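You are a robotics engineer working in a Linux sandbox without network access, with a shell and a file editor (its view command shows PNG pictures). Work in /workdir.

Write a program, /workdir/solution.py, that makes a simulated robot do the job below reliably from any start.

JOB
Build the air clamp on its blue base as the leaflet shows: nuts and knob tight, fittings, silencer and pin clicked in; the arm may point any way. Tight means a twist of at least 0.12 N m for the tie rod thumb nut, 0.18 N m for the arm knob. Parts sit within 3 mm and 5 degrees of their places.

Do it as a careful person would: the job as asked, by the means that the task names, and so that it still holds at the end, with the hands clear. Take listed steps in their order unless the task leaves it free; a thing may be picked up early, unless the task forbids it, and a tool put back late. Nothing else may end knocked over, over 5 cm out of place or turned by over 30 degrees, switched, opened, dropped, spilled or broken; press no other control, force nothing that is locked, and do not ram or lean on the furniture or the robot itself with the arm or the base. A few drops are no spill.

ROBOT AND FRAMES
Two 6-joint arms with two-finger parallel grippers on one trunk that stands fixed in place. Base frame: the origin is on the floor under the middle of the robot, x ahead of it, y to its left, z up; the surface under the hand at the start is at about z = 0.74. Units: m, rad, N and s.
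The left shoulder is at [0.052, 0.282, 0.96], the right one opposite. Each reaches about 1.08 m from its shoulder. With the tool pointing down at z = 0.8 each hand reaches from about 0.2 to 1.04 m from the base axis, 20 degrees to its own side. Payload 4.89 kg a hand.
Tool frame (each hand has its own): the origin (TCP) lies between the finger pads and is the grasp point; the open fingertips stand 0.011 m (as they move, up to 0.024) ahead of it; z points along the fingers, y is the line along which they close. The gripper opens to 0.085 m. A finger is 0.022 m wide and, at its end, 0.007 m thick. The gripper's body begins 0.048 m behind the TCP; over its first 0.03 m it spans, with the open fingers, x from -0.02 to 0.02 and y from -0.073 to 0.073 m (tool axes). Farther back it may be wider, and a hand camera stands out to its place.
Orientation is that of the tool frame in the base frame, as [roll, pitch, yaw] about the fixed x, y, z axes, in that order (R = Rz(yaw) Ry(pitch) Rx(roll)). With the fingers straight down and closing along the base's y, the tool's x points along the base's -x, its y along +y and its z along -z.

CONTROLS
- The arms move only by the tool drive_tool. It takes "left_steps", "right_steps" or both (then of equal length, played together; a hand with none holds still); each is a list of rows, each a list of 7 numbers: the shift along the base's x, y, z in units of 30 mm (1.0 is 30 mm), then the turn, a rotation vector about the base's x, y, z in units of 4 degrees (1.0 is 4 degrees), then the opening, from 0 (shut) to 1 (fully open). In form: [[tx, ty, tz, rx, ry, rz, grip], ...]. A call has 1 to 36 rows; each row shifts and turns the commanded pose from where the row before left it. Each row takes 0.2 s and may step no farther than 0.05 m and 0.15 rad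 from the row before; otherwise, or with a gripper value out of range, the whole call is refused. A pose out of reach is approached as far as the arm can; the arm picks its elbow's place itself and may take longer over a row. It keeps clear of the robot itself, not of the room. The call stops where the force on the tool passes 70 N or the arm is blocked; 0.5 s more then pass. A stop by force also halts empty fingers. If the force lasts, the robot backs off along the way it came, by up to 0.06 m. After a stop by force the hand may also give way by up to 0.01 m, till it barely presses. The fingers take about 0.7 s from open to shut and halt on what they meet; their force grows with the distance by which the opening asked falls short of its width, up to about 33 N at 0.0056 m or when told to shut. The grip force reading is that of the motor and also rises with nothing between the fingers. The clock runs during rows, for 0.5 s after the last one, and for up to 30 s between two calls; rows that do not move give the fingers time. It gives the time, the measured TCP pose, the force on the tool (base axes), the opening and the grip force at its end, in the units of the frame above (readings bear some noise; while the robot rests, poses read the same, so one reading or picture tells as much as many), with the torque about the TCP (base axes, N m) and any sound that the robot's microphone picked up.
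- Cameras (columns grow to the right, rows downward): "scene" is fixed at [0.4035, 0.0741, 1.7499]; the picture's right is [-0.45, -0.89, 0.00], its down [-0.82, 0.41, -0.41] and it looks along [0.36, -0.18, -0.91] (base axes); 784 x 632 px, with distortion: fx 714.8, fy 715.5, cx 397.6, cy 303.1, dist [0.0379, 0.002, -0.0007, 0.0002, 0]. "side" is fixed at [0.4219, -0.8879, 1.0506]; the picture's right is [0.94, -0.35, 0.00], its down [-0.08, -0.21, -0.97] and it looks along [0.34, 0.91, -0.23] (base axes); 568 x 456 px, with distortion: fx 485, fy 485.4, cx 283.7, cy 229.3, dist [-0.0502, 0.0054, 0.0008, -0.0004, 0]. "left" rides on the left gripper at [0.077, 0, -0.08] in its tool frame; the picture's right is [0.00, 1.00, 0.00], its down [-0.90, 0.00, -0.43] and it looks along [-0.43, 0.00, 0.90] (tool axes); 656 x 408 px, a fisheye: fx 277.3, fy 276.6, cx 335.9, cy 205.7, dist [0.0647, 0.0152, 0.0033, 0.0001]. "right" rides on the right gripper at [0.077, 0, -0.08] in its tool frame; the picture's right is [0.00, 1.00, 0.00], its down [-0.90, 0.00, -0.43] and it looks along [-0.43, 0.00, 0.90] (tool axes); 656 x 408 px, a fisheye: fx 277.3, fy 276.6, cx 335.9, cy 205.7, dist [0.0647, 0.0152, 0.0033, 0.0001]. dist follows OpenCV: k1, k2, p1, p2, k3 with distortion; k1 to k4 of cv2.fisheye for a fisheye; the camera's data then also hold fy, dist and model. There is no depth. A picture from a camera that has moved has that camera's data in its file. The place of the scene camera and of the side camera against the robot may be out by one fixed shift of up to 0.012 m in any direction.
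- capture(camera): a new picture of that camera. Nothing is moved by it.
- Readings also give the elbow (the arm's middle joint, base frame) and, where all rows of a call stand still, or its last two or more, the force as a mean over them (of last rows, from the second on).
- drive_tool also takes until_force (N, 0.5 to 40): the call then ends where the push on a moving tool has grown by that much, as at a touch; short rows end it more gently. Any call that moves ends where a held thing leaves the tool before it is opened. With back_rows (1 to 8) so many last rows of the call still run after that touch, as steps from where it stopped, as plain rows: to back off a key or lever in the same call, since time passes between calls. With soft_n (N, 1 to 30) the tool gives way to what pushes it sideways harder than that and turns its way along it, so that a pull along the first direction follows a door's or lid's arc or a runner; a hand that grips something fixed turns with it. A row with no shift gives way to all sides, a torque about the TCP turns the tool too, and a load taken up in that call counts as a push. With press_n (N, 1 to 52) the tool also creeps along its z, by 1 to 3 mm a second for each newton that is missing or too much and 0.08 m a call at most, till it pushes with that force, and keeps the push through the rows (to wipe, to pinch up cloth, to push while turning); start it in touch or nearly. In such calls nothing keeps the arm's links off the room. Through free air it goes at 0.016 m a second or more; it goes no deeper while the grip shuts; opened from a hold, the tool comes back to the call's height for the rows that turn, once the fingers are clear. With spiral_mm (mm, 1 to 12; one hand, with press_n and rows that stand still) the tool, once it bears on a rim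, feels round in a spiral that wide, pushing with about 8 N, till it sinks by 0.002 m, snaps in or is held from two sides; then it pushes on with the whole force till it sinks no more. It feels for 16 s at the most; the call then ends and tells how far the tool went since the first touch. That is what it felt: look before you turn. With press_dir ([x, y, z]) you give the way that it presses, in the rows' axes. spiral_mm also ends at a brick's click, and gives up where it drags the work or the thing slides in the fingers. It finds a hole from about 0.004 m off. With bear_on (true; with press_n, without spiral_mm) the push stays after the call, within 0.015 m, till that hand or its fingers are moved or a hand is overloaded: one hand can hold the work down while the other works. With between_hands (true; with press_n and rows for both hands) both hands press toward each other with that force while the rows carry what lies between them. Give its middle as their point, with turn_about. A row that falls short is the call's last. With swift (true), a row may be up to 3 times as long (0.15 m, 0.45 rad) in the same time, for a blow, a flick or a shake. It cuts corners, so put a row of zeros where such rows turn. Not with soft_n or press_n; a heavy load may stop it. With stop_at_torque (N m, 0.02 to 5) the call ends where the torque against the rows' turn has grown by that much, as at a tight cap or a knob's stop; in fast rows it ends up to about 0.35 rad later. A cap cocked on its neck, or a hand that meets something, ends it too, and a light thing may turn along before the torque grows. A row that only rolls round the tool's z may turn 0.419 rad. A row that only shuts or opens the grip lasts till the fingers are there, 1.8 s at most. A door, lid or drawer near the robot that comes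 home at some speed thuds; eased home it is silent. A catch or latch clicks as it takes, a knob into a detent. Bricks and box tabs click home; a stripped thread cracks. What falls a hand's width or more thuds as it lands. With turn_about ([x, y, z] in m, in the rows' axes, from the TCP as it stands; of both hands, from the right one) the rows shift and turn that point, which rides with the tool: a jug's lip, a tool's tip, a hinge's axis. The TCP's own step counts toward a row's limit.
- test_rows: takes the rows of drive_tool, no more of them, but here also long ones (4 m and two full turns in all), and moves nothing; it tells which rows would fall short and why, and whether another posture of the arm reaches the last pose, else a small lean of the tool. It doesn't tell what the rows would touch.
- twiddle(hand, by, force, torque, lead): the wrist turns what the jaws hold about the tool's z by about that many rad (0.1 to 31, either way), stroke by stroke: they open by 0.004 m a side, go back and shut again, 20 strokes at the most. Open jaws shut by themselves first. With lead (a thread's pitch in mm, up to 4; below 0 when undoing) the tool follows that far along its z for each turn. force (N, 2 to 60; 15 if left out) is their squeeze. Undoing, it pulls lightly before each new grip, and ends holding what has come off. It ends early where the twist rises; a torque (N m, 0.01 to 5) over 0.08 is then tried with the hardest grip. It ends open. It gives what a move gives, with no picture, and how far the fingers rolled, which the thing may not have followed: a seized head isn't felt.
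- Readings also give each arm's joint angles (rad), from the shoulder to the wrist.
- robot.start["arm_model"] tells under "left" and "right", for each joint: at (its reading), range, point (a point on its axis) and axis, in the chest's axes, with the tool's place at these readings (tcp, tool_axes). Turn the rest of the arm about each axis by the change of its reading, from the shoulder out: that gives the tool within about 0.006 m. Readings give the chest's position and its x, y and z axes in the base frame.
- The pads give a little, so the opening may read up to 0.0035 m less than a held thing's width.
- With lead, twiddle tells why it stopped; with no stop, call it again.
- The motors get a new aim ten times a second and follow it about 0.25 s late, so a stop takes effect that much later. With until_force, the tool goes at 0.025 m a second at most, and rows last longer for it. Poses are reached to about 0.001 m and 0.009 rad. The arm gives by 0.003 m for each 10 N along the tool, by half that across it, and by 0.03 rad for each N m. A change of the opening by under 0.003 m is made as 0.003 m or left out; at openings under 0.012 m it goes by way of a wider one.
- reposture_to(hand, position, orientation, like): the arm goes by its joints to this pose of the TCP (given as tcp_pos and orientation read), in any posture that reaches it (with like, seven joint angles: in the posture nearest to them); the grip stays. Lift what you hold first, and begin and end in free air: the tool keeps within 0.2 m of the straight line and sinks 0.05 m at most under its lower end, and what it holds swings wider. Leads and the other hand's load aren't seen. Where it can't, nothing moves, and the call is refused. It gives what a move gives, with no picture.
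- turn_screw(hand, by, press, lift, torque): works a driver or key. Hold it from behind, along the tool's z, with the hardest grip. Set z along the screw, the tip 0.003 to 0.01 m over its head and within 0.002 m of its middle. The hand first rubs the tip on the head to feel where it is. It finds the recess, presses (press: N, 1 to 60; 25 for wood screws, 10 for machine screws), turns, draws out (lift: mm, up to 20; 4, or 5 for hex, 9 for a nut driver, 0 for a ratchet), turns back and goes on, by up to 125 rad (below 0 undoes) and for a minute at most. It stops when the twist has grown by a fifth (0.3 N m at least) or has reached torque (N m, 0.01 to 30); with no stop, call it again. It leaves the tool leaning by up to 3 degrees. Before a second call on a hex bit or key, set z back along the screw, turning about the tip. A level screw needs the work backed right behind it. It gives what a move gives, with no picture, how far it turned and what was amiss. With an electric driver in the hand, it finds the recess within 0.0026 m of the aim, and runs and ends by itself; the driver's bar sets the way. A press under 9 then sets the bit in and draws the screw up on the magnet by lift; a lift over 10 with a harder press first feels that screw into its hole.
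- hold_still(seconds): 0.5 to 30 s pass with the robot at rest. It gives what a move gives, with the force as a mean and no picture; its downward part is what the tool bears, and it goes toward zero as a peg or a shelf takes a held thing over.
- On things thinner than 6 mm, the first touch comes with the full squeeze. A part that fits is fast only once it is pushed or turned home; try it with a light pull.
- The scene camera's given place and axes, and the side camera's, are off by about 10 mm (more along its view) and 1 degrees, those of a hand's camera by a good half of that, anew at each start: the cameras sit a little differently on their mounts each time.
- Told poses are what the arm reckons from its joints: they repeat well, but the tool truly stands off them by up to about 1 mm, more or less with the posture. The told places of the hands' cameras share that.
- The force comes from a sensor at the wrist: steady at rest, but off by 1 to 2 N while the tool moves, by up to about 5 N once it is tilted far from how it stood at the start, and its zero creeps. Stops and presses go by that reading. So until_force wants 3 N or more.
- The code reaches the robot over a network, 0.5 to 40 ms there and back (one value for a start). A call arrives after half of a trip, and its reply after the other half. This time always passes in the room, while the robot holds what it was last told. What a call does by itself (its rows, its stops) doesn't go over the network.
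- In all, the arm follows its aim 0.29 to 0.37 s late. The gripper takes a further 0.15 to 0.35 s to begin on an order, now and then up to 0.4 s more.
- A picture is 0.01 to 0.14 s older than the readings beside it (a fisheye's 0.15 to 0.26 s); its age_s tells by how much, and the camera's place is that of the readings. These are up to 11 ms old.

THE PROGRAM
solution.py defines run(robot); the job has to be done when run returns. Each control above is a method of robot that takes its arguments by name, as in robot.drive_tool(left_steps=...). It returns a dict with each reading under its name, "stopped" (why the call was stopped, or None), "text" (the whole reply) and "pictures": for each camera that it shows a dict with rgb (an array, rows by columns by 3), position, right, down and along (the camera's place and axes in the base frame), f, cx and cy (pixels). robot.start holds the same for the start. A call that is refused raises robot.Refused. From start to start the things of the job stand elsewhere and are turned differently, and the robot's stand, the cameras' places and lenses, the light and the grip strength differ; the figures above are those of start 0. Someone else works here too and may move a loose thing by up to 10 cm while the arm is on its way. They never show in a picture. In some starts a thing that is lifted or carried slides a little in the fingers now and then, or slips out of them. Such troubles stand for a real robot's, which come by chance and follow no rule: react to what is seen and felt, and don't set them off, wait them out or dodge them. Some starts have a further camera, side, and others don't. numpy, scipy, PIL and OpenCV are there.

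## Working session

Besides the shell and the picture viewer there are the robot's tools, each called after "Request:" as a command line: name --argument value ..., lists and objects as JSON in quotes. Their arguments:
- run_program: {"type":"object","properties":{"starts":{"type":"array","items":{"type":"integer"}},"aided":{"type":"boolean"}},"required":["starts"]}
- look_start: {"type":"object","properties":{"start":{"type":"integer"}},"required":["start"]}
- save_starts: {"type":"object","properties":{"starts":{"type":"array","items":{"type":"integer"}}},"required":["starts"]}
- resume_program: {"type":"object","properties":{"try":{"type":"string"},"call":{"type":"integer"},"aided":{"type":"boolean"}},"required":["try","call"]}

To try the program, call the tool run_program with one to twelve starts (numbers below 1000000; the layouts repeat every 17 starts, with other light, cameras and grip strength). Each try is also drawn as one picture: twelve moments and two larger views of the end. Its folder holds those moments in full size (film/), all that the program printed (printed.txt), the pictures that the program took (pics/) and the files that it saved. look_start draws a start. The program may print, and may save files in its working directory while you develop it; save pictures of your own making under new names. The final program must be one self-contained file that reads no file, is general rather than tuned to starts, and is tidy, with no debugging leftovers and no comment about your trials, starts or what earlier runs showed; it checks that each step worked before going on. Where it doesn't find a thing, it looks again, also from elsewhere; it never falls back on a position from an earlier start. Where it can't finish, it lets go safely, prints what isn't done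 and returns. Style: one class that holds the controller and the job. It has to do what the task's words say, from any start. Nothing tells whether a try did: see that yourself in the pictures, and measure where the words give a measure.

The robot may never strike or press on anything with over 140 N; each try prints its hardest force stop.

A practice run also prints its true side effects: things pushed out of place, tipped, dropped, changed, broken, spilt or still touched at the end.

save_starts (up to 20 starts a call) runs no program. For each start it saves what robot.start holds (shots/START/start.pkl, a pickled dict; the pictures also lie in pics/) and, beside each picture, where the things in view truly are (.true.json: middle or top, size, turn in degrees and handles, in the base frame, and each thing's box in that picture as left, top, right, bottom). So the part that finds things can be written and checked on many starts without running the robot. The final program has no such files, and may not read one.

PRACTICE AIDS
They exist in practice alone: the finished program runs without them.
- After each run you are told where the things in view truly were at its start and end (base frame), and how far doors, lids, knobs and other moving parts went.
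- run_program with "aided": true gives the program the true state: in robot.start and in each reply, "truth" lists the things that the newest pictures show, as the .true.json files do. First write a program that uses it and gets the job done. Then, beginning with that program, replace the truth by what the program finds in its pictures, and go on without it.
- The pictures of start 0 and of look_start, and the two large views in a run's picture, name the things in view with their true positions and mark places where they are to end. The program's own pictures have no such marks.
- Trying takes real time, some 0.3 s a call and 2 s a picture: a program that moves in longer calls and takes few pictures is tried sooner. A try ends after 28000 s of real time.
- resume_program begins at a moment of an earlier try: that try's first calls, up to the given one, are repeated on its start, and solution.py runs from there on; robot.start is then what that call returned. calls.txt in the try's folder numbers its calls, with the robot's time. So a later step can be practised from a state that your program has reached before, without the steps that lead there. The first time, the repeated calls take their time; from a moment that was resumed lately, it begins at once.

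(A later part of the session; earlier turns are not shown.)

```bash
cd /workdir; cat src/parts/d_find.py; cat src/parts/e_plan.py
```

```text
    def calibrate(self, base, views):
        """Fits both cameras' mounts and the base's pose to views from all round the base."""
        def in_camera(view, point):
            eye, axes = self.camera(view)
            return (point - eye) @ axes

        def misses(unknown):
            self.errors['left'][:2], self.errors['right'][:2] = unknown[:12].reshape(2, 2, 3)
            seen = np.array([in_camera(view, np.r_[unknown[12:], TABLE]) for view in views]) - marks
            return np.r_[np.ravel(seen * (1, 1, 0.4)) / MM, unknown[:12] / 0.01]

        for reach, step in ((0.018, 0.002), (0.004, 0.001)):
            marks = []
            for view in views:
                self.things = [thing('base', base.place, base.axes)]
                self.search(self.things[0], [view], reach, step, rises=np.linspace(-reach, reach, 9))
                marks.append(in_camera(view, self.things[0].place))
            first = np.r_[self.errors['left'][:2].ravel(), self.errors['right'][:2].ravel(), base.place[:2]]
            best = least_squares(misses, first, loss='cauchy', x_scale=MM).x
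            misses(best)
            base.place[:2] = best[12:]
        self.things = [base]
        self.search(base, views, 0.001, 0.001, np.arange(-6, 7, 1.5))
        self.refine([base], views, reaches=(4, 4, 3, 2, 1.5), calibrate=True)

    # ---------------------------------------------------------------- finding things

    def nearest_views(self, item, views, count):
        """The views that show most of a thing from closest by."""
        points = item.model.skin[::1 + len(item.model.skin) // 30] @ item.axes.T + item.place
        views = sorted(views, key=lambda view: np.linalg.norm(points.mean(0) - view.told_eye))[:3 * count]
        worth = [self.visible(view, points, ()).mean() / np.linalg.norm(points.mean(0) - view.told_eye) ** 2
                 for view in views]
        return [views[index] for index in np.argsort(worth)[::-1][:count] if worth[index] > 0]

    def seeds(self, sign, foot, views, area, count):
        """The places where a map of the table, made from the views at the sign's height, shows it best.

        A sign without a colour is any cluster of edges.
        """
        colour, height, inner, outer = sign
        cell = 2 * MM
        xs, ys = (np.arange(low, high, 5 * cell) for low, high in area.T)
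        coarse = np.stack(np.meshgrid(xs, ys, [foot + height * MM], indexing='ij'), -1).reshape(-1, 3)
        total, weights = 0, 1e-9
        for view in views:
            rays = self.camera(view)[0] - coarse
            length = np.linalg.norm(rays, axis=1)
            weight = (np.maximum(rays[:, 2], 0) / length) ** 6 / length ** 4
            close = length < 0.6
            weight[close] *= self.visible(view, coarse[close], ())
            layers = np.c_[self.project(view, coarse), weight * close].reshape(len(xs), len(ys), 3)
            layers = cv2.resize(layers.astype(np.float32), None, fx=5, fy=5)
            total += layers[..., 2] * (colour_match(sample(view.tones, layers), colour) if colour
                                       else np.linalg.norm(sample(view.edges, layers), axis=2))
            weights += layers[..., 2]
        span = np.arange(-(outer + 6) // 2, (outer + 6) // 2 + 1) * 2.0
        radius = np.hypot(*np.meshgrid(span, span))
        inside = (radius >= inner) & (radius <= outer)
        around = ~inside & (radius <= outer + 6)
        fit = cv2.filter2D(total / (weights + 1), -1, inside / inside.sum() - around / around.sum())
        peaks = np.argwhere((fit == cv2.dilate(fit, np.ones((outer // 2 + 5,) * 2))) & (fit > 0.04))
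        peaks = peaks[np.argsort(-fit[tuple(peaks.T)])]
        places = np.c_[area[0] + (peaks - 2) * cell, np.full(len(peaks), foot)]
        free = (place for place in places if self.gap(place + np.outer((4, height), MM * UP), self.things) > 0)
        return list(itertools.islice(free, count))

    @staticmethod
    def gap(points, things):
        """The least distance of some points from some things, taken without their bores."""
        filled = np.r_[np.ones(7), 0]
        return min([distance(other.model.table * filled, (points - other.place) @ other.axes).min()
                    for other in things], default=1.0)

    def borne_out(self, item, views):
        """How well the views bear out a thing: under 1 is too little."""
        edge, colour, count = self.scores(item, views)
        return float(min(edge[0] / 0.45, colour[0] / 0.3) * (1 + edge[0] + colour[0]) / 1.75) if count >= 8 else 0.0

    def candidates(self, kind, views, count, level, area, tip=0):
        """Fits a kind of thing, tipped by an angle, to the places on a level that show its sign.

        Gives the best fits, each with the views that tell most about it.
        """
        sign, period, rough = SIGNS[kind], MODELS[kind].period, []
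        if tip:
            sign = (None if kind == 'nut' else sign[0], middle_of(resting(kind, np.zeros(3), tip))[2] / MM, 0, 8)
            period = period if tip == 180 else 360 if kind in ONE_WAY_UP else 180
        for spot in self.seeds(sign, level, views, area, 2 * count + 5 if kind != 'nut' else 30 if tip else 100):
            item = resting(kind, spot, tip)
            near = self.nearest_views(item, views, 5)
            if near and period:
                reach, step = (0.032, 0.004) if MODELS[kind].period else (0.008, 0.002)
                self.search(item, near[:2], reach, step, np.arange(0, period, 10) - period / 2)
                rough.append((self.search(item, near[:3], 0.006, 0.002, (-6, -3, 0, 3, 6)), item, near))
            elif near:
                rough.append((self.search(item, near[:3], 0.005, 0.001), item, near))
        for _, item, near in sorted(rough, key=lambda candidate: -candidate[0])[:3 * count + 2]:
            self.search(item, near, 0.003, 0.001, (-2, 0, 2) if period else (0,))
            self.refine([item], near, reaches=(2, 1.5))
            yield item, near

    def has_room(self, item):
        """Whether a thing stands clear of all known things."""
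        body = item.model.skin @ item.axes.T + item.place
        return self.gap(body[body[:, 2] > body[:, 2].min() + MM], self.things) > -3 * MM

    def find(self, kind, views, count):
        """Adds up to count further things of a kind that stand as they were laid out."""
        fits = [(self.borne_out(item, near), item) for item, near in self.candidates(kind, views, count, FEET[kind], WORK_AREA)]
        self.note('find', kind, sorted([round(c[0], 2) for c in fits])[::-1])
        for worth, item in sorted(fits, key=lambda fit: -fit[0]):
            if worth >= 1.2 and count and self.has_room(item):
                self.things.append(item)
                count -= 1

    def find_fallen(self, kind, views, area):
        """The best fit of a part that may stand, lie or lean, on the table or on something low; or None."""
        tips = [0] + [MODELS[kind].lying] * (not MODELS[kind].period) + [180] * (kind in ONE_WAY_UP)
        fits = []
        for level, tip in itertools.product((TABLE, RACK_TOP, TABLE + 0.028), tips):
            for item, near in self.candidates(kind, views, 1, level, area, tip):
                if level == TABLE:
                    fits.append((self.borne_out(item, near), thing(kind, item.place, item.axes)))
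                self.search(item, near, 0.002, 0.001, rises=MM * np.arange(-8, 9, 2))
                self.refine([item], near, freedom=(5, 5, 5, 8, 8, 5), reaches=(4, 3, 2, 1.5))
                low = points_of(item)[:, 2].min() - TABLE
                if abs(low) < 3 * MM or (low > 0 and self.gap(points_of(item), self.things) < 4 * MM):
                    fits.append((0.9 * self.borne_out(item, near), item))
        fits = sorted((fit for fit in fits if self.has_room(fit[1])), key=lambda fit: -fit[0])
        self.note('fallen', kind, [(round(w, 2), middle_of(i), round(np.degrees(np.arccos(i.axes[2, 2].clip(-1, 1))))) for w, i in fits[:4]])
        return fits[0][1] if fits and fits[0][0] >= 1.2 else None

    def find_leaflet(self, views):
        """Finds the leaflet, which leans back from the robot and must not be touched."""
        candidates = []
        for place in self.seeds(SIGNS['leaflet'], TABLE, views, WORK_AREA, 2):
            leaflet = thing('leaflet', place - (0.06, 0, 0), turn(-LEAFLET_LEAN, (0, 1, 0)), 'fixed')
            near = self.nearest_views(leaflet, views, 8)
            for step in (0.012, 0.012, 0.012, 0.012, 0.006, 0.003, 0.002):
                self.search(leaflet, near, 4 * step, step, 400 * step * np.arange(-1, 2))
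            self.refine([leaflet], near, reaches=(4, 3, 2))
            candidates.append((self.borne_out(leaflet, near), leaflet))
        worth, leaflet = max(candidates, key=lambda candidate: candidate[0], default=(0, None))
        self.note('leaflet', [c[0] for c in candidates], leaflet and leaflet.place)
        return [leaflet] if worth > 0.6 else []

    # ---------------------------------------------------------------- planning

    def obstacles(self, *without):
        """Points on all known things."""
        clouds = [points_of(item) for item in self.things if not any(item is other for other in without)]
        cloud = np.vstack(clouds + [np.zeros((0, 3))])
        return cloud[cloud[:, 2] > TABLE + MM]

    @staticmethod
    def clearance(hand, pose, opening, cloud, held=None):
        """The least gap (up to 0.02) that the arm, the hand and what it holds leave to the points and the table.

        The fingertips count as 4 mm shorter, as they are meant to work right over surfaces.
        """
        axes, solids, joints = tool_axes(pose), gripper_table(opening, 4 * MM), posture(hand, pose).joints
        local = (cloud - pose[:3]) @ axes
        near = local[(abs(local - (0.025, 0, -0.09)) < (0.11, 0.095, 0.135)).all(1)]
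        lowest = pose[2] + solids[:, :3] @ axes[2] - solids[:, 3:6] @ abs(axes[2])
        gaps = [0.02, distance(solids, near).min(initial=1), lowest.min() - TABLE + MM]
        balls = np.vstack([np.linspace(start, end, count) for start, end, count in zip(joints, joints[1:], (11, 5, 4))])
        high = cloud[cloud[:, 2] > balls[:, 2].min() - 0.07]
        gaps += [cdist(balls, high).min(initial=1) - 0.05, balls[:, 2].min() - TABLE - 0.05]
        if held:
            local = (local - held.offset) @ held.axes
            reach = held.item.model.radius + held.item.model.height + 0.02
            gaps.append(distance(held.item.model.table, local[(abs(local) < reach).all(1)]).min(initial=1))
            gaps.append((held.item.model.cloud @ held.axes.T + held.offset).dot(axes[2]).min() + pose[2] - TABLE)
        return min(gaps)

    def route(self, hand, goal, opening=None):
        """Stations to the goal: up, across and down, at the least height that keeps clear of all things."""
        start, cloud = self.pose(hand), self.obstacles(self.held and self.held.item)
        openings = {round(self.opening(hand), 3), round(opening or self.opening(hand), 3)}
        best = (-1, None)
        for back, height in itertools.product((0, 0.1), np.arange(min(start[2], goal[2]), 1.1, 0.025)):
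            first, last = (raised(pose, max(height - pose[2], 0)) for pose in (start, goal))
            detour = [(first + last) / 2 - (back, 0, 0, 0, 0)] if back else []
            stations, worst = [start, first, *detour, last, goal], 0
            for pose in (pose for leg in zip(stations, stations[1:]) for pose in between(*leg, 0.012, 6)):
                pose = drawn_in(hand, pose)
                from_ends = min(np.linalg.norm((pose - end)[:3]) for end in (start, goal))
                gap = min(self.clearance(hand, pose, width, cloud, self.held) for width in openings)
                upright = min(np.linalg.norm((pose - end) * (1, 1, 0, MM, MM)) for end in (start, goal)) < MM
                wanted = 1.5 * MM if upright else min(0.015, 2 * MM + 0.3 * from_ends)
                worst = min(worst, gap - wanted, 0 if within_reach(hand, pose) else -1)
                if worst <= best[0]:
                    break
            if worst > best[0]:
                best = (worst, stations)
            if worst == 0:
                break
        self.note('route', best[0])
        if best[0] < -4 * MM:
            raise RuntimeError(f'the {hand} hand has no free way')
        return best[1]

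    @staticmethod
    def grip_poses(hand, item, hold, tilt, rise):
        """The poses for a grip that the arm reaches, also when raised by rise; each with its cost, best first."""
        options, period = [], item.model.period or 15
        for yaw in np.arange(0, 360, period) + (heading(item) + hold.yaw if item.model.period else 0):
            pose = unwound(hand, grip_pose(hold, item.place, yaw, tilt))
            if within_reach(hand, raised(pose, rise)) and within_reach(hand, pose):
                arm = posture(hand, raised(pose, rise))
                options.append((0.6 * (arm.roll / 120) ** 2 + 15 * max(arm.stretch - 0.78, 0), pose))
        return sorted(options, key=lambda option: option[0])

    def cheapest(self, hand, options, opening, cloud, rises, fall=0):
        """The option that is best once its clearance on the way down counts: (cost, pose, height left to fall)."""
        best = (np.inf, None, 0)
        for cost, pose in options:
            if cost + 0.1 + 20 * best[2] >= best[0]:
                break
            short = 0
            while short <= fall:
                lack = (4 if short else 1.5) * MM - self.clearance(hand, raised(pose, short), opening, cloud)
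                if lack <= 0:
                    gap = min(self.clearance(hand, raised(pose, rise), opening, cloud) for rise in rises if rise >= short)
                    cost += max(0, 5 - gap / MM) * 0.5 + 25 * short
                    if gap > 1.5 * MM and cost < best[0]:
                        best = (cost, pose, short)
                    break
                short += lack + MM
        return best

    def plan(self, item, target=None, top=0.0, fall=0.0, hands=tuple(SIDE), tilts=TILTS):
        """The best hand, grip and tilt to take a part with, and to bring it to the target from top above it."""
        cloud, others = self.obstacles(), self.obstacles(item)
        options, best = [], None
        for hand, hold, tilt in itertools.product(hands, GRIPS[item.kind], tilts):
            takes = self.grip_poses(hand, item, hold, tilt, 0.015)
            puts = self.grip_poses(hand, target, hold, tilt, top + 4 * MM) if target and takes else [(0, None)]
            cost = abs(tilt) / (2 if item.kind in ('nut', 'knob') and top else 15) + 0.3 * (hand != self.at_work)
            if takes and puts:
                options.append((cost + takes[0][0] + puts[0][0], cost, hand, hold, takes, puts))
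        for least, cost, hand, hold, takes, puts in sorted(options, key=lambda option: option[0]):
            if best and least + 0.2 + 20 * best.short >= best.cost:
                break
            take = self.cheapest(hand, takes, hold.width + SPARE_OPENING, cloud, (0, 0.012, 0.03))
            put = (0, None, 0)
            if target and take[0] < np.inf:
                put = self.cheapest(hand, puts, hold.width + 0.008, others, np.arange(0, top + 0.012, 0.008), fall)
            cost += take[0] + put[0]
            if cost < (best.cost if best else np.inf):
                best = SimpleNamespace(cost=cost, hand=hand, hold=hold, take=take[1], put=put[1], short=put[2])
        return best
```

```bash
cd /workdir; cat src/parts/f_job.py
```

```text
    # ---------------------------------------------------------------- looking round

    def view_from(self, hand, eye, yaw, tilt):
        """Takes a picture with the camera at the eye, or as near to it as reach and room allow."""
        pose = np.r_[eye, yaw, tilt]
        pose[:3] -= tool_axes(pose) @ CAMERA_PLACE
        self.travel(hand, self.clear_above(hand, pose, FULL_OPENING), FULL_OPENING)
        return self.look(hand)

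    def sweep(self, hand, shift=0.0):
        """Pictures of a hand's half of the table."""
        side, lanes = SIDE[hand], np.array([0.52, 0.37, 0.22, 0.07]) - shift
        return ([self.view_from(hand, (0.67 - shift / 2, side * y, 1.01), 0, 0) for y in lanes]
                + [self.view_from(hand, (0.91, side * y, 1.03), -150 * side, -15) for y in lanes[::-1]])

    def circle(self, hand, spot, ring):
        """Pictures of a spot from several sides, taken one by one."""
        for turned, tilt, height in ring:
            yaw = posture(hand, np.r_[spot, 0, 0]).bearing + turned * SIDE[hand]
            eye = spot + height * (UP - np.tan(np.radians(tilt + 15)) * turn(yaw)[:, 0])
            yield self.view_from(hand, eye, yaw, tilt)

    def survey(self):
        """Finds the base, calibrates the cameras on it, and finds all other things."""
        self.park('right')
        views = []
        for shift in (0, 0.07):
            views += self.sweep('left', shift) + self.sweep('right', shift)
            for seed in self.seeds(SIGNS['base'], TABLE, views, WORK_AREA, 2):
                base = thing('base', seed + (0.0187, 0, 0), state='fixed')
                self.things = [base]
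                for hand in ('right', 'left'):
                    views += self.circle(hand, seed + 0.026 * UP, RING)
                near = [view for view in views if np.linalg.norm(view.told_eye - base.place) < 0.45
                        and len(self.seen_edges(view, base)[0]) > 90]
                self.calibrate(base, near)
                self.note('base', base.place * 1000, heading(base), self.borne_out(base, near))
                if self.borne_out(base, near) >= 1:
                    self.base = base
                    return self.take_stock(views)
                self.things, self.errors = [], {hand: np.zeros((3, 3)) for hand in SIDE}
        raise RuntimeError('the base was not found')

    def take_stock(self, views):
        """Finds the parts, their racks and the leaflet, and looks again for what is missing."""
        for shift in (None, 0.07):
            if shift:
                views = self.sweep('left', shift) + self.sweep('right', shift)
            if not self.of_kind('leaflet'):
                self.things += self.find_leaflet(views)
            for kind in FEET:
                if self.missing(kind):
                    self.find(kind, views, self.missing(kind))
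                    self.add_racks()
            self.refine([item for item in self.things if item.kind not in ROUGHLY_MODELLED], views,
                        reaches=(2, 1.5, 1.5), calibrate=True)
            self.note('stock', {kind: self.missing(kind) for kind in FEET if self.missing(kind)}, self.errors)
            if self.of_kind('leaflet') and not any(map(self.missing, FEET)):
                break

    def add_racks(self):
        """Each rack lies under its pair of parts."""
        for kind in ('gasket', 'fitting'):
            pair = self.of_kind(kind)
            if len(pair) == 2 and not self.of_kind(kind + ' rack'):
                (x, y, _), middle = pair[1].place - pair[0].place, (pair[0].place + pair[1].place) / 2
                self.things.append(thing(kind + ' rack', (*middle[:2], TABLE), turn(np.degrees(np.arctan2(y, x))), 'fixed'))

    def of_kind(self, kind, state=None):
        return [item for item in self.things if item.kind == kind and state in (None, item.state)]

    def missing(self, kind):
        return sum(step.kind == kind for step in STEPS) - len(self.of_kind(kind))

    def confirm(self, item, view):
        """Fits a thing to a new picture. Tells whether it is still there, within a few mm."""
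        before = item.place, item.axes
        self.search(item, [view], 0.004, 0.001)
        self.refine([item], [view], reaches=(2, 1.5))
        worth = self.borne_out(item, [view])
        self.note('confirm', item.kind, round(worth, 2), (item.place - before[0]) * 1000, heading(item))
        if worth < 1:
            item.place, item.axes = before
        return worth >= 1

    def lose(self, item):
        self.things = [other for other in self.things if other is not item]
        self.lost.append(item)

    def find_lost(self):
        """Looks for the parts that are not where they were: first round there, then all over the table."""
        while self.lost:
            item = self.lost[0]
            spot, hand = np.r_[item.place[:2], TABLE], 'left' if item.place[1] > -0.02 else 'right'
            views, area = list(self.circle(hand, spot, GLANCES)), spot[:2] + np.array([[-0.16], [0.16]])
            if not any(self.find(item.kind, views, 1, foot, area) for foot in {TABLE, FEET[item.kind]}):
                views += self.sweep('left') + self.sweep('right')
                if not any(self.find(item.kind, views, 1, foot) for foot in {TABLE, FEET[item.kind]}):
                    raise RuntimeError(f'the {item.kind} was not found again')
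            self.note('found again', item.kind, item.place, self.things[-1].place)
            self.lost.pop(0)

    # ---------------------------------------------------------------- handling parts

    def take(self, item, plan):
        """Looks at a part from just above, grips it and lifts it."""
        hand, hold, opening = plan.hand, plan.hold, plan.hold.width + SPARE_OPENING
        self.travel(hand, self.clear_above(hand, raised(plan.take, 0.045), opening), opening)
        planned = heading(item)
        if not self.confirm(item, self.look(hand)):
            self.lose(item)
            raise RuntimeError(f'the {item.kind} is not where it was')
        turned = wrap(heading(item) - planned) if item.model.period else 0
        pose = grip_pose(hold, item.place, plan.take[3] + turned, plan.take[4])
        self.travel(hand, drawn_in(hand, raised(pose, 0.03)))
        if not self.feel(hand, pose, 4) and self.pose(hand)[2] > pose[2] + 2 * MM:
            raise RuntimeError(f'the fingers met something over the {item.kind}')
        self.set_fingers(hand, 0)
        self.note('gripped', item.kind, self.opening(hand) * 1000, hold.width * 1000)
        if not -4.5 * MM < self.opening(hand) - hold.width < 2 * MM:
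            raise RuntimeError(f'the fingers missed the {item.kind}')
        (place, axes), pose = self.tool(hand), self.pose(hand)
        if item.model.period:
            item.axes = turn(wrap(pose[3] - hold.yaw - heading(item), item.model.period)) @ item.axes
        offset = (item.place - place) @ axes
        offset[1] = -hold.aside
        self.held = SimpleNamespace(item=item, hand=hand, hold=hold, width=self.opening(hand), offset=offset,
                                    axes=axes.T @ item.axes, seen=0)
        self.held.seen = self.slide_seen()
        if not self.drive(hand, between(pose, raised(pose, 0.015), 5 * MM, 2)):
            raise RuntimeError(f'the {item.kind} does not come up')

    def slide_seen(self):
        """How far below its reckoned place a picture shows the held part."""
        item, view = self.held.item, self.look(self.held.hand)
        self.track_held()
        level = item.place[2]
        self.study(item, view)
        self.search(item, [view], 0, 1, rises=MM * np.arange(-12, 3, 0.5))
        self.refine([item], [view], freedom=(0, 0, 3, 0, 0, 0), reaches=(1.5, 1.5))
        slide = level - item.place[2] if self.borne_out(item, [view]) >= 0.7 else self.held.seen
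        self.note('slide', item.kind, slide * 1000, self.borne_out(item, [view]))
        self.track_held()
        return slide

    def allow_for_slide(self):
        seen = self.slide_seen()
        if seen - self.held.seen > MM:
            self.held.offset = self.held.offset - (seen - self.held.seen) * self.tool(self.held.hand)[1][2]

    def holding_at(self, place, pose):
        """The hand's pose, turned as this one, that holds the held part's foot at a place."""
        return np.r_[place - tool_axes(pose) @ self.held.offset, pose[3:]]

    def release(self, state):
        hand, item = self.held.hand, self.held.item
        item.state, self.held = state, None
        self.set_fingers(hand, self.opening(hand) + 0.009)

    def set_down(self, axes):
        """Stands the held part on a free spot of the table, turned as given, where it is easy to take."""
        item, hand, hold = self.held.item, self.held.hand, self.held.hold
        cloud, tilt = self.obstacles(item), self.pose(hand)[4]
        spots = np.array(list(itertools.product(*(np.arange(low, high, 0.02) for low, high in STAGING_AREA.T))))
        room = cdist(spots, cloud[::3, :2]).min(1) - item.model.radius
        way = np.linalg.norm(spots - item.place[:2], axis=1) + np.linalg.norm(spots - self.base.place[:2], axis=1)
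        for spot in spots[np.argsort(way - 12 * np.minimum(room, 0.05))][:12]:
            target = thing(item.kind, (*spot, TABLE), axes)
            options = self.grip_poses(hand, target, hold, tilt, 0.02)
            pose = self.cheapest(hand, options, hold.width + SPARE_OPENING, cloud, (0, 0.012, 0.03))[1]
            if pose is not None:
                self.travel(hand, self.holding_at(target.place + 0.02 * UP, pose))
                self.feel(hand, self.holding_at(target.place - 3 * MM * UP, pose), 3)
                item.place[2] = TABLE
                self.release('loose')
                return self.withdraw(hand)
        raise RuntimeError(f'there is no free spot for the {item.kind}')

    def insert(self, step, target, plan):
        """Lowers the held part along its guide. Where it bears on a rim, it feels round for the way in."""
        hand, item, force = plan.hand, self.held.item, 8 if self.held.item.kind in ('barrel', 'piston rod') else 4
        self.travel(hand, drawn_in(hand, self.holding_at(target.place + (step.top + 0.012) * UP, plan.put)))
        self.allow_for_slide()
        for attempt in range(3):
            self.drive(hand, [self.holding_at(target.place + (step.top + 5 * MM) * UP, plan.put)])
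            goal = self.holding_at(target.place + (plan.short or -3 * MM) * UP, plan.put)
            for width in (2, 4, 0):
                self.feel(hand, goal, force)
                left = item.place[2] - target.place[2]
                self.note('touch', item.kind, (item.place - target.place) * 1000, self.readings[hand + '_ft_force'], plan.short * 1000)
                if left < max(2.5 * MM, step.fall + 1.5 * MM):
                    return
                if width:
                    self.press(hand, force, spiral_mm=width)
                    self.note('spiral', item.kind, (item.place - target.place) * 1000, self.readings[hand + '_ft_force'])
                    goal[:2] = self.pose(hand)[:2]
                    if item.place[2] - target.place[2] < max(2.5 * MM, step.fall + 1.5 * MM):
                        return
            self.feel(hand, raised(self.pose(hand), step.top + 0.01 - left), 12)
            self.allow_for_slide()
        raise RuntimeError(f'the {item.kind} does not go in')

    def height_seen(self, item, view):
        """How far over its seat a picture shows a built part; None if it does not show it."""
        seat = item.place
        self.search(item, [view], 0.5 * MM, 0.5 * MM, rises=MM * np.arange(-4, 50))
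        rise, worth = item.place[2] - seat[2], self.borne_out(item, [view])
        self.note('seated', item.kind, rise * 1000, round(worth, 2))
        item.place = seat
        return rise if worth >= 0.8 else None

    def check_seated(self, hand, item):
        for view in itertools.chain([self.look(hand)], self.circle(hand, item.place, GLANCES)):
            rise = self.height_seen(item, view)
            if rise is not None and rise < 3 * MM:
                return
        self.note('NOT SEATED', item.kind)

    def screw(self, hand, item, torque, lead):
        """Twirls a nut or knob that rests on its thread until it is tight."""
        rolled, start = 0, self.pose(hand)[2]
        self.held = None
        item.state = 'built'
        while rolled < 90:
            self.readings = self.robot.twiddle(hand=hand, by=20, force=15, torque=torque, lead=lead)
            self.asked[hand] = self.opening(hand)
            self.reckon_aim(hand)
            rolled += self.readings['fingers rolled']
            self.note('twiddle', rolled, (start - self.pose(hand)[2]) * 1000, self.readings['stopped'])
            if self.readings['stopped']:
                break
        item.place = item.place - 6 * MM * UP
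        if 'torque asked for' not in (self.readings['stopped'] or ''):
            self.note('NOT TIGHT', item.kind)

    def click(self, hand, item):
        """Presses a push fit home."""
        if not any(self.press(hand, force) for force in (20, 26, 32)):
            self.note('NO CLICK', item.kind)

    # ---------------------------------------------------------------- the job

    def screwing_hand(self):
        """The hand that stands most upright over the base."""
        return min(SIDE, key=lambda hand: posture(hand, np.r_[self.base.place + 0.17 * UP, 0, 0]).stretch)

    def target_of(self, step):
        """A step's part in its place. The arm points away from the hand that screws the knob on."""
        target = thing(step.kind, self.base.place + self.base.axes @ step.at, self.base.axes, 'built')
        if step.kind == 'arm':
            target.axes = turn(-100 * SIDE[self.screwing_hand()])
            target.place += 29 * MM * target.axes[:, 0]
        if step.kind == 'pin':
            target.place += 61 * MM * self.of_kind('arm')[0].axes[:, 0]
        return target

    def clear_shadow(self):
        """Sets out in front those parts that the finished stack would bar the way to."""
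        for item in [item for item in self.things if item.state == 'loose' and item.place[2] < RACK_HOLES - MM]:
            last = max(index for index, step in enumerate(STEPS) if step.kind == item.kind)
            if np.linalg.norm(item.place - self.base.place) > 0.17 or item.place[0] < self.base.place[0] - 0.03:
                continue
            present, earlier = self.things, {step.kind for step in STEPS[:last]} - {item.kind}
            self.things = ([other for other in present if other.kind not in earlier]
                           + [self.target_of(step) for step in STEPS[:last]])
            barred = not self.plan(item)
            self.things = present
            plan = barred and self.plan(item)
            if plan:
                self.note('shadowed', item.kind)
                self.take(item, plan)
                self.set_down(self.base.axes)

    def choose(self, step, target):
        """The loose part that is best to take for a step, and the plan for it. If no grip serves both
        for taking it and for its place, it is stood on the table in between."""
        hands = (self.screwing_hand(),) if step.kind == 'knob' else tuple(SIDE)
        for _ in range(3):
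            items = self.of_kind(step.kind, 'loose')
            tilts = [tilt for tilt in TILTS if step.finish != 'screw' or abs(tilt) <= 7]
            plans = [(self.plan(item, target, step.top, step.fall, hands, tilts), item) for item in items]
            if any(plan for plan, _ in plans):
                return min(((plan, item) for plan, item in plans if plan), key=lambda pair: pair[0].cost)
            plan, item = next(((plan, item) for item in items if (plan := self.plan(item))), (None, None))
            if not plan:
                break
            self.note('relay', item.kind, vars(plan))
            self.take(item, plan)
            self.set_down(target.axes)
        raise RuntimeError(f'no {step.kind} can be taken')

    def align_square(self, yaw):
        """Pinches the rod's square, which spins freely, and turns it to this yaw."""
        hand, rod = self.screwing_hand(), self.of_kind('piston rod')[0]
        yaw = wrap(yaw - posture(hand, np.r_[rod.place, 0, 0]).bearing, 90) + posture(hand, np.r_[rod.place, 0, 0]).bearing
        tilt = next(tilt for tilt in TILTS if within_reach(hand, raised(grip_pose(SQUARE_GRIP, rod.place, yaw, tilt), 0.005)))
        for turned in (0, 40, -35):
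            first, last = (grip_pose(SQUARE_GRIP, rod.place, yaw + angle, tilt) for angle in (turned, 0))
            self.travel(hand, drawn_in(hand, raised(first, 0.03)), 0.024)
            self.feel(hand, first, 4)
            self.set_fingers(hand, 0)
            self.drive(hand, between(self.pose(hand), last, 5 * MM, 4), rest=2)
            width = self.opening(hand)
            self.note('square', width * 1000)
            self.set_fingers(hand, 0.024)
            self.withdraw(hand)
            if 6 * MM < width < 9.6 * MM:
                return
        raise RuntimeError("the rod's square does not turn into line")

    def fork_arm(self, hand, arm):
        """Puts a hand's open fingers on both sides of the arm, so that it cannot turn with the knob."""
        pose = unwound(hand, np.r_[0, 0, 0, heading(arm) + 180, 60])
        pose[:3] = arm.place + 26 * MM * arm.axes[:, 0] + 4 * MM * UP - fingertip(0.025) * tool_axes(pose)[:, 2]
        outside = pose + np.r_[0.04 * arm.axes[:, 0] + 0.04 * UP, 0, 0]
        self.follow(hand, self.route(hand, outside, 0.05), 0.05)
        self.feel(hand, pose, 5)
        self.set_fingers(hand, 0.025)
        return outside

    def mount(self, step):
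        """Takes a part, brings it to its place and makes it fast."""
        if self.placed:
            return self.check_seated(self.at_work, self.placed)
        target = self.target_of(step)
        if step.kind == 'arm':
            self.align_square(heading(target))
        plan, item = self.choose(step, target)
        self.note('plan', item.kind, item.place, vars(plan))
        self.take(item, plan)
        self.insert(step, target, plan)
        hand = plan.hand
        if step.kind == 'knob':
            other = next(other for other in SIDE if other != hand)
            self.held, item.state = None, 'built'
            outside = self.fork_arm(other, self.of_kind('arm')[0])
            self.screw(hand, item, 0.28, 1.25)
            self.set_fingers(other, 0.05)
            self.follow(other, [self.pose(other), outside])
            self.park(other)
        elif step.kind == 'nut':
            self.screw(hand, item, 0.19, 1.0)
        else:
            if step.finish:
                self.click(hand, item)
            self.release('inside' if step.kind.endswith('ring') and self.of_kind('barrel', 'built') else 'built')
            item.place, item.axes = target.place, target.axes
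        self.placed = item
        self.withdraw(hand)
        if step.kind == 'knob':
            self.measure_arm(hand)
        self.check_seated(hand, item)

    def measure_arm(self, hand):
        """Finds which way the arm points now that it is clamped."""
        arm = self.of_kind('arm')[0]
        views = list(self.circle(hand, arm.place, GLANCES))
        pivot, axes, fits = arm.place - 29 * MM * arm.axes[:, 0], arm.axes, []
        for angle in np.arange(-12, 12.1, 0.5):
            arm.axes = turn(angle) @ axes
            arm.place = pivot + 29 * MM * arm.axes[:, 0]
            fits.append((self.borne_out(arm, views), angle))
        arm.axes = turn(max(fits)[1]) @ axes
        arm.place = pivot + 29 * MM * arm.axes[:, 0]
        self.note('arm', max(fits), heading(arm))

    def free_hand(self):
        """After a mishap: what is held is set down, and the hand goes up."""
        if self.held:
            self.set_down(self.base.axes)
        elif self.at_work:
            self.set_fingers(self.at_work, max(self.asked[self.at_work], self.opening(self.at_work) + 0.009))
            self.withdraw(self.at_work)

    def persist(self, action, *arguments):
        """Tries an action several times, and puts things right in between."""
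        for attempt in range(4, -1, -1):
            try:
                self.find_lost()
                return action(*arguments)
            except RuntimeError as trouble:
                self.note('TROUBLE', trouble)
                if not attempt:
                    raise
                self.free_hand()

    def build(self):
        try:
            if not self.base:
                self.survey()
                self.persist(self.clear_shadow)
            while self.done < len(STEPS):
                self.mark()
                self.persist(self.mount, STEPS[self.done])
                self.done, self.placed = self.done + 1, None
            print('The air clamp is built.')
        except RuntimeError as trouble:
            print(f'Stopped, as {trouble}. Not done:', ', '.join(step.kind for step in STEPS[self.done:]))
            self.free_hand()
        if self.at_work:
            self.park(self.at_work)


def run(robot):
    ClampBuilder(robot).build()
```

```bash
cd /workdir; cat mk.py; cat src/dev_tail.py; cat src/exp1.py; cat x4.py; cat x1.py x2.py; cat dv.py; cat lg.sh; cat ed.py; nproc; free -g
```

```text
import sys,glob,re,pickle
src=''.join(open(f).read() for f in sorted(glob.glob('/workdir/src/parts/*.py')))
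a=dict(x.split('=') for x in sys.argv[1:] if '=' in x)
if 'final' in sys.argv:
    out=''.join(l for l in src.splitlines(True) if not re.match(r'\s*self\.(note|study|mark)\(',l))
else:
    res=a.get('resume') and '/workdir/runs/'+a['resume'].split(':')[0]+'/state'+a['resume'].split(':')[1]+'.pkl'
    if res: print('call',pickle.load(open(res,'rb'))['n'])
    out=src+f"\n\nRESUME = {res!r}\nSTOP_AT = {a.get('stop',99)}\nVERBOSE = {a.get('v',0)}\n"+open('/workdir/src/dev_tail.py').read()
compile(out,'s','exec'); open('/workdir/solution.py','w').write(out); print(len(out.splitlines()),'lines')


# ======================================================================= development harness
import pickle as _pk, time as _tm, traceback as _tb, os as _os, resource as _rs
np.set_printoptions(precision=3, suppress=True, linewidth=400)


NAMES = {'nut': 'tie rod thumb nut', 'gasket': 'cylinder gasket', 'buffer ring': 'buffer ring', 'barrel': 'cylinder barrel', 'piston rod': 'piston rod', 'piston ring': 'piston ring',
         'head': 'cylinder head', 'bush': 'rod bush', 'wiper': 'rod wiper', 'arm': 'clamp arm', 'knob': 'arm knob', 'pin': 'pressure pin', 'fitting': 'air fitting', 'silencer': 'silencer'}


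class Spy:
    def __init__(s, robot, log, n=0):
        s.r, s.n, s.log, s.start, s.Refused, s.truth, s.t = robot, n, log, robot.start, robot.Refused, None, 0

    def __getattr__(s, name):
        f = getattr(s.r, name)

        def call(**kw):
            s.n += 1
            r = f(**kw)
            s.t = r.get('time', s.t)
            if name == 'capture':
                s.truth = r.get('truth')
            if r.get('stopped') and 'changed by as much' not in r['stopped'] or r.get('heard'):
                s.log('CALL', name, (r.get('stopped') or '')[:120], r.get('heard'))
            return r
        return call


class Dev(ClampBuilder):
    def __init__(s, robot):
        s.file, s.t0 = open('log.txt', 'w'), _tm.time()
        super().__init__(Spy(robot, s.note))
        if RESUME:
            state = _pk.load(open(RESUME, 'rb'))
            s.robot.n = state.pop('n')
            vars(s).update(state)
            for item in s.things + s.lost:
                item.model = MODELS[item.kind]

    def note(s, *words):
        if words[0] == 'aim' and not VERBOSE:
            return
        if words[0] == 'route' and words[1] == 0:
            return
        text = ' '.join(f'{w:.2f}' if isinstance(w, float) else str(w).replace('\n', '') for w in words)
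        print(f'[{s.robot.n} {s.robot.t:.0f}s r{_tm.time() - s.t0:.0f}]', text.replace('np.float64', '').replace('array', ''), file=s.file, flush=True)
        if words[0] in ('TROUBLE', 'NOT SEATED', 'NOT TIGHT', 'NO CLICK'):
            print(s.done, s.robot.n, text[:100])

    def mark(s):
        s.note('=== STEP', s.done, STEPS[s.done].kind, 'MB', _rs.getrusage(0).ru_maxrss // 1024)
        slim = lambda items: [SimpleNamespace(**{**vars(i), 'model': None}) for i in items]
        things = slim(s.things)
        _pk.dump(dict(n=s.robot.n, asked=s.asked, errors=s.errors, grey=s.grey, things=things, lost=slim(s.lost), base=things[0],
                      at_work=s.at_work, aims=s.aims, done=s.done), open(f'state{s.done}.pkl', 'wb'))
        if s.done == STOP_AT:
            raise SystemExit

    def look(s, hand):
        picture = s.robot.capture(camera=hand)['pictures'][hand]
        n = s.robot.n
        cv2.imwrite(f'my_{n}.png', picture['rgb'][..., ::-1])
        _pk.dump(dict(hand=hand, picture={k: v for k, v in picture.items() if k != 'rgb'}, truth=s.robot.truth, errors=s.errors, grey=s.grey,
                      readings={k: v for k, v in s.readings.items() if k.startswith(hand)}, done=s.done,
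                      held=s.held and next(i for i, t in enumerate(s.things) if t is s.held.item),
                      things=[(t.kind, t.place, t.axes, t.state) for t in s.things]), open(f'my_{n}.pkl', 'wb'))
        return s.make_view(hand, picture, s.readings)

    def true_of(s, item):
        T = [t for t in s.robot.truth or [] if t['name'] == NAMES.get(item.kind)]
        if T:
            t = min(T, key=lambda t: np.linalg.norm(np.array(t['centre']) - item.place))
            return (np.r_[t['centre'][:2], t['foot_top_z'][0]] - item.place) * 1000, t.get('yaw'), t.get('tilt')

    def lose(s, item):
        s.robot.capture(camera='scene')
        s.note('LOST', item.kind, item.place, [(t['centre'], t.get('yaw'), t.get('tilt')) for t in s.robot.truth or [] if t['name'] == NAMES.get(item.kind)])
        super().lose(item)

    def study(s, item, view):
        s.note('truth-est', s.true_of(item))

    def height_seen(s, item, view):
        s.note('truth-est', s.true_of(item))
        return super().height_seen(item, view)


def run(robot):
    dev = Dev(robot)
    try:
        dev.build()
    except SystemExit:
        print('stopped at', STOP_AT)
    except Exception:
        print(_tb.format_exc()[-900:])
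        dev.note(_tb.format_exc())
    print('calls', dev.robot.n, 'real', round(_tm.time() - dev.t0), 'cpu', round(_tm.process_time()))


class Exp(Dev):
    def head(s):
        s.robot.capture(camera='scene')
        return [(t['name'][-6:], t['centre'], t.get('yaw')) for t in s.robot.truth or [] if t['name'] == 'cylinder head' or 'nut' in t['name'] and t['centre'][2] > 0.8]

    def ft(s, hand, *w):
        r = s.readings
        s.note(*w, 'F', np.round(r[hand + '_ft_force'], 1), 'T', np.round(r[hand + '_ft_torque'], 2), 'op', r[hand + '_opening'] * 1000, r[hand + '_gripper_force'], 'tcp', np.array(r[hand + '_tcp_pos']) * 1000, 'j', round(np.degrees(r[hand + '_joint angles'][6])))

    def roll(s, hand, degrees, **o):
        aim = s.aims[hand]
        n = int(np.ceil(abs(degrees) / 23.5))
        z = aim.axes[:, 2]
        rows = [[0, 0, 0, *map(float, z * degrees / n / 4), s.asked[hand] / FULL_OPENING]] * n
        s.readings = s.robot.drive_tool(**{hand + '_steps': rows}, **o)
        aim.axes = turn(degrees, z) @ aim.axes
        if s.readings['stopped']:
            s.reckon_aim(hand)

    def screw(s, hand, item, torque, lead):
        s.held = None
        width = s.opening(hand)
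        s.ft(hand, 'begin')
        s.note(s.head())
        sign = None
        for k in range(9):
            s.set_fingers(hand, width + 0.008)
            s.ft(hand, 'open')
            j = np.degrees(s.readings[hand + '_joint angles'][6])
            if sign is None:
                s.roll(hand, 10)
                sign = np.sign(np.degrees(s.readings[hand + '_joint angles'][6]) - j)
                j = np.degrees(s.readings[hand + '_joint angles'][6])
            s.roll(hand, -150 - sign * j)
            if k:
                rows = [[*map(float, s.aims[hand].axes[:, 2] * 0.83 / 30), 0, 0, 0, s.asked[hand] / FULL_OPENING]]
                s.readings = s.robot.drive_tool(**{hand + '_steps': rows})
            s.ft(hand, 'back')
            s.set_fingers(hand, width - (0.002 if k < 3 else 0.003))
            s.ft(hand, 'shut')
            if k in (3,):
                for p in range(6):
                    s.roll(hand, 50)
                    s.ft(hand, '  roll')
            else:
                s.roll(hand, 300, stop_at_torque=0.08)
                s.ft(hand, '  ROLL', s.readings['stopped'])
            s.note(k, s.head())
            if s.readings['stopped'] and k > 5:
                break
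        s.set_fingers(hand, width + 0.008)
        s.roll(hand, -20 - sign * np.degrees(s.readings[hand + '_joint angles'][6]))
        s.ft(hand, 'back')
        s.set_fingers(hand, 0)
        s.ft(hand, 'shut')
        for p in range(14):
            s.roll(hand, 3)
            s.ft(hand, '  tight', s.readings.get('heard'))
            if abs(s.readings[hand + '_ft_torque'][2]) > 0.3:
                break
        s.note(s.head())
        raise SystemExit


def run(robot):
    dev = Exp(robot)
    try:
        dev.mount(STEPS[11])
    except SystemExit:
        pass
    except Exception:
        print(_tb.format_exc()[-900:])
from x1 import *
import re
J.ClampBuilder.note=lambda s,*w: setattr(s,'last',w)
def cases(starts,kinds=None):
    for s in starts:
        L=open(f'runs/035_start{s}/log.txt').read()
        for k,a,c,x,y in re.findall(r'GLANCES (.*?) (\d+) (\d+) (\S+) (\S+)',L):
            if kinds and k not in kinds: continue
            b,V=views(f'035_start{s}',int(a)+1,int(c)); yield s,k,b,V,np.array([float(x),float(y)])/1000
if __name__=='__main__':
    ims=[]
    for s,k,b,V,spot in cases(eval(sys.argv[1]),sys.argv[2].split(',') if len(sys.argv)>2 else None):
        t=time.time(); it=b.find_fallen(k,V,spot+np.array([[-.16],[.16]]))
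        print(s,k,f'{time.time()-t:.0f}s',' | '.join(f'{w:.2f} {(m*1000).round().astype(int)} {tip}' for w,m,tip in b.last[2]),flush=True)
        if it:
            for v in b.nearest_views(it,V,2): 
                im=overlay(b,v,[it],4,(230,230)); cv2.putText(im,f'{s} {k}',(3,12),0,.45,(0,0,255),1); ims.append(im)
    cv2.imwrite(sys.argv[3] if len(sys.argv)>3 else 'v/a.png',grid(ims,8))
from dv import *
import os
def views(run,a,b,last=None):
    d=glob.glob(f'/workdir/runs/{run}*')[0]; N=[n for n in range(a,b+1) if os.path.exists(f'{d}/my_{n}.pkl')]
    bb=builder(0); V=[]
    for n in N:
        bb,v=shot(run,n,bb); v.n=n; V.append(v)
    if last: shot(run,last,bb)
    return bb,V
if __name__=='__main__':
    VERB.append(1)
    b,V=views('035_start15',0,68,103 if os.path.exists('runs/035_start15/my_103.pkl') else 104)
    print(len(V),[t.kind for t in b.things])
    print(b.seeds(J.SIGNS['arm'],J.TABLE,V,J.WORK_AREA,7))
    b.find('arm',V)
    it=J.thing('arm',[.638,-.194,.74],J.turn(-105)); near=b.nearest_views(it,V,5)
    for k in (0,180):
        it=J.thing('arm',[.638,-.194,.74],J.turn(-105+k)); b.refine([it],near); print(b.borne_out(it,near),b.scores(it,near),it.place)
    cv2.imwrite('v/a.png',grid([overlay(b,v,[it],2,(400,300)) for v in near],3))
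from dv import *
def state(run,k):
    d=glob.glob(f'/workdir/runs/{run}*')[0]; b=builder(0); st=pickle.load(open(f'{d}/state{k}.pkl','rb')); vars(b).update(st)
    for t in b.things+b.lost: t.model=J.MODELS[t.kind]
    return b
if __name__=='__main__':
    b=state('032_start8',14); arm=b.of_kind('arm')[0]; print(arm.place,J.heading(arm))
    for t in b.things:
        if t is not arm and np.linalg.norm(t.place[:2]-arm.place[:2])<.2: print(t.kind,t.place*1000,J.heading(t))
    for hand in J.SIDE:
      for hold in J.GRIPS['arm']:
        for tilt in (0,20,-20):
            for c,p in b.grip_poses(hand,arm,hold,tilt,.015): print(hand,hold.yaw,tilt,p,b.clearance(hand,p,hold.width+.013,b.obstacles())*1000)
    print(b.plan(arm))
import numpy as np, cv2, pickle, glob, sys, time, types, importlib.util
np.set_printoptions(precision=2, suppress=True, linewidth=200)
def source(): return ''.join(open(f).read() for f in sorted(glob.glob('/workdir/src/parts/*.py')))
open('/tmp/job_now.py','w').write(source())
sp=importlib.util.spec_from_file_location('job','/tmp/job_now.py'); J=importlib.util.module_from_spec(sp); sp.loader.exec_module(J)
from t1 import truth
SETS={0:'runs/027_start0',**{i:f'runs/028_start{i}' for i in (1,2,3,4,5,6,10,14)}}
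NAMES={'tie rod thumb nut':'nut','cylinder gasket':'gasket','buffer ring':'buffer ring','cylinder barrel':'barrel','piston rod':'piston rod','piston ring':'piston ring','cylinder head':'head','rod bush':'bush','rod wiper':'wiper','clamp arm':'arm','arm knob':'knob'}
J.ClampBuilder.note=lambda s,*w: VERB and print(*w)
VERB=[]
def shot(run,n,b=None):
    d=glob.glob(f'/workdir/runs/{run}*')[0]; p=pickle.load(open(f'{d}/my_{n}.pkl','rb')); b=b or builder(0); b.errors=p['errors']; b.grey=p['grey']
    b.things=[J.thing(*t) for t in p['things']]; b.base=b.things[0] if b.things else None; p['picture']['rgb']=np.ascontiguousarray(cv2.imread(f'{d}/my_{n}.png')[...,::-1])
    v=b.make_view(p['hand'],p['picture'],p['readings']); v.rec=p; return b,v
def builder(s=0):
    return J.ClampBuilder(types.SimpleNamespace(start=pickle.load(open(f'shots/{s%17}/start.pkl','rb'))))
def load(s):
    b=builder(s); V=[]
    for k,p in enumerate(pickle.load(open(SETS[s]+'/my_views.pkl','rb'))):
        p['rgb']=np.ascontiguousarray(cv2.imread(f'{SETS[s]}/my_{k}.png')[...,::-1]); v=b.make_view(p['hand'],p,p['now']); v.tag=p['tag']; v.k=k; V.append(v)
    return b,V
def true_thing(t):
    k=NAMES[t['name']]; yaw=t['yaw']-(90 if k in('gasket','barrel','head') else 0); R=J.turn(yaw)
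    p=np.r_[t['centre'][:2],t['foot_top_z'][0]]
    return J.thing(k,p,R)
def overlay(b,v,items,scale=3,box=None,rot=True,plain=False,centre=None):
    im=cv2.resize(np.clip((v.lens['rgb']*128./v.grey)[...,::-1],0,255).astype(np.uint8),None,fx=scale,fy=scale,interpolation=cv2.INTER_CUBIC); U=[]
    for it in items:
        P,u,n=b.seen_edges(v,it); U.append(u)
        if not plain:
            for q in (u+.5)*scale-.5: cv2.circle(im,(int(q[0]*16),int(q[1]*16)),14,(255,0,255),-1,cv2.LINE_AA,4)
    if box:
        it=items[0]; c=b.project(v,it.place+it.axes[:,2]*it.model.height/2 if centre is None else centre)*scale
        x=int(np.clip(c[0]-box[0]/2,0,im.shape[1]-box[0])); y=int(np.clip(c[1]-box[1]/2,0,im.shape[0]-box[1])); im=im[y:y+box[1],x:x+box[0]]
    return np.ascontiguousarray(im[::-1,::-1] if rot else im)
def grid(ims,cols):
    ims=list(ims)
    while len(ims)%cols: ims.append(np.zeros_like(ims[0]))
    return np.vstack([np.hstack(ims[i:i+cols]) for i in range(0,len(ims),cols)])
# usage: lg.sh run from to [filter-out regex]
awk -F'[][ ]' -v a=$2 -v b=$3 '$2>=a && $2<=b' runs/$1/log.txt | grep -v "] aim\|${4:-zzzz}" | sed -e "s/'hold': namespace([^)]*), //; s/ r[0-9]*\]/]/; s/  */ /g; s/'cost': (\([0-9.]\{3\}\)[0-9]*)/\1/" | cut -c1-${W:-170}
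def sub(p,*pairs):
    p='/workdir/src/parts/'+p if '/' not in p else p; s=open(p).read()
    for a,b in zip(pairs[::2],pairs[1::2]):
        assert s.count(a)==1,(s.count(a),a)
        s=s.replace(a,b)
    open(p,'w').write(s)
def swap(p,start,end,new):
    p='/workdir/src/parts/'+p if '/' not in p else p; s=open(p).read()
    assert s.count(start)==1,(s.count(start),start)
    i=s.index(start); j=s.index(end,i+len(start)) if end else len(s)
    open(p,'w').write(s[:i]+new+s[j:])
2
               total        used        free      shared  buff/cache   available
Mem:               3           0           3           0           0           3
Swap:              0           0           0
```

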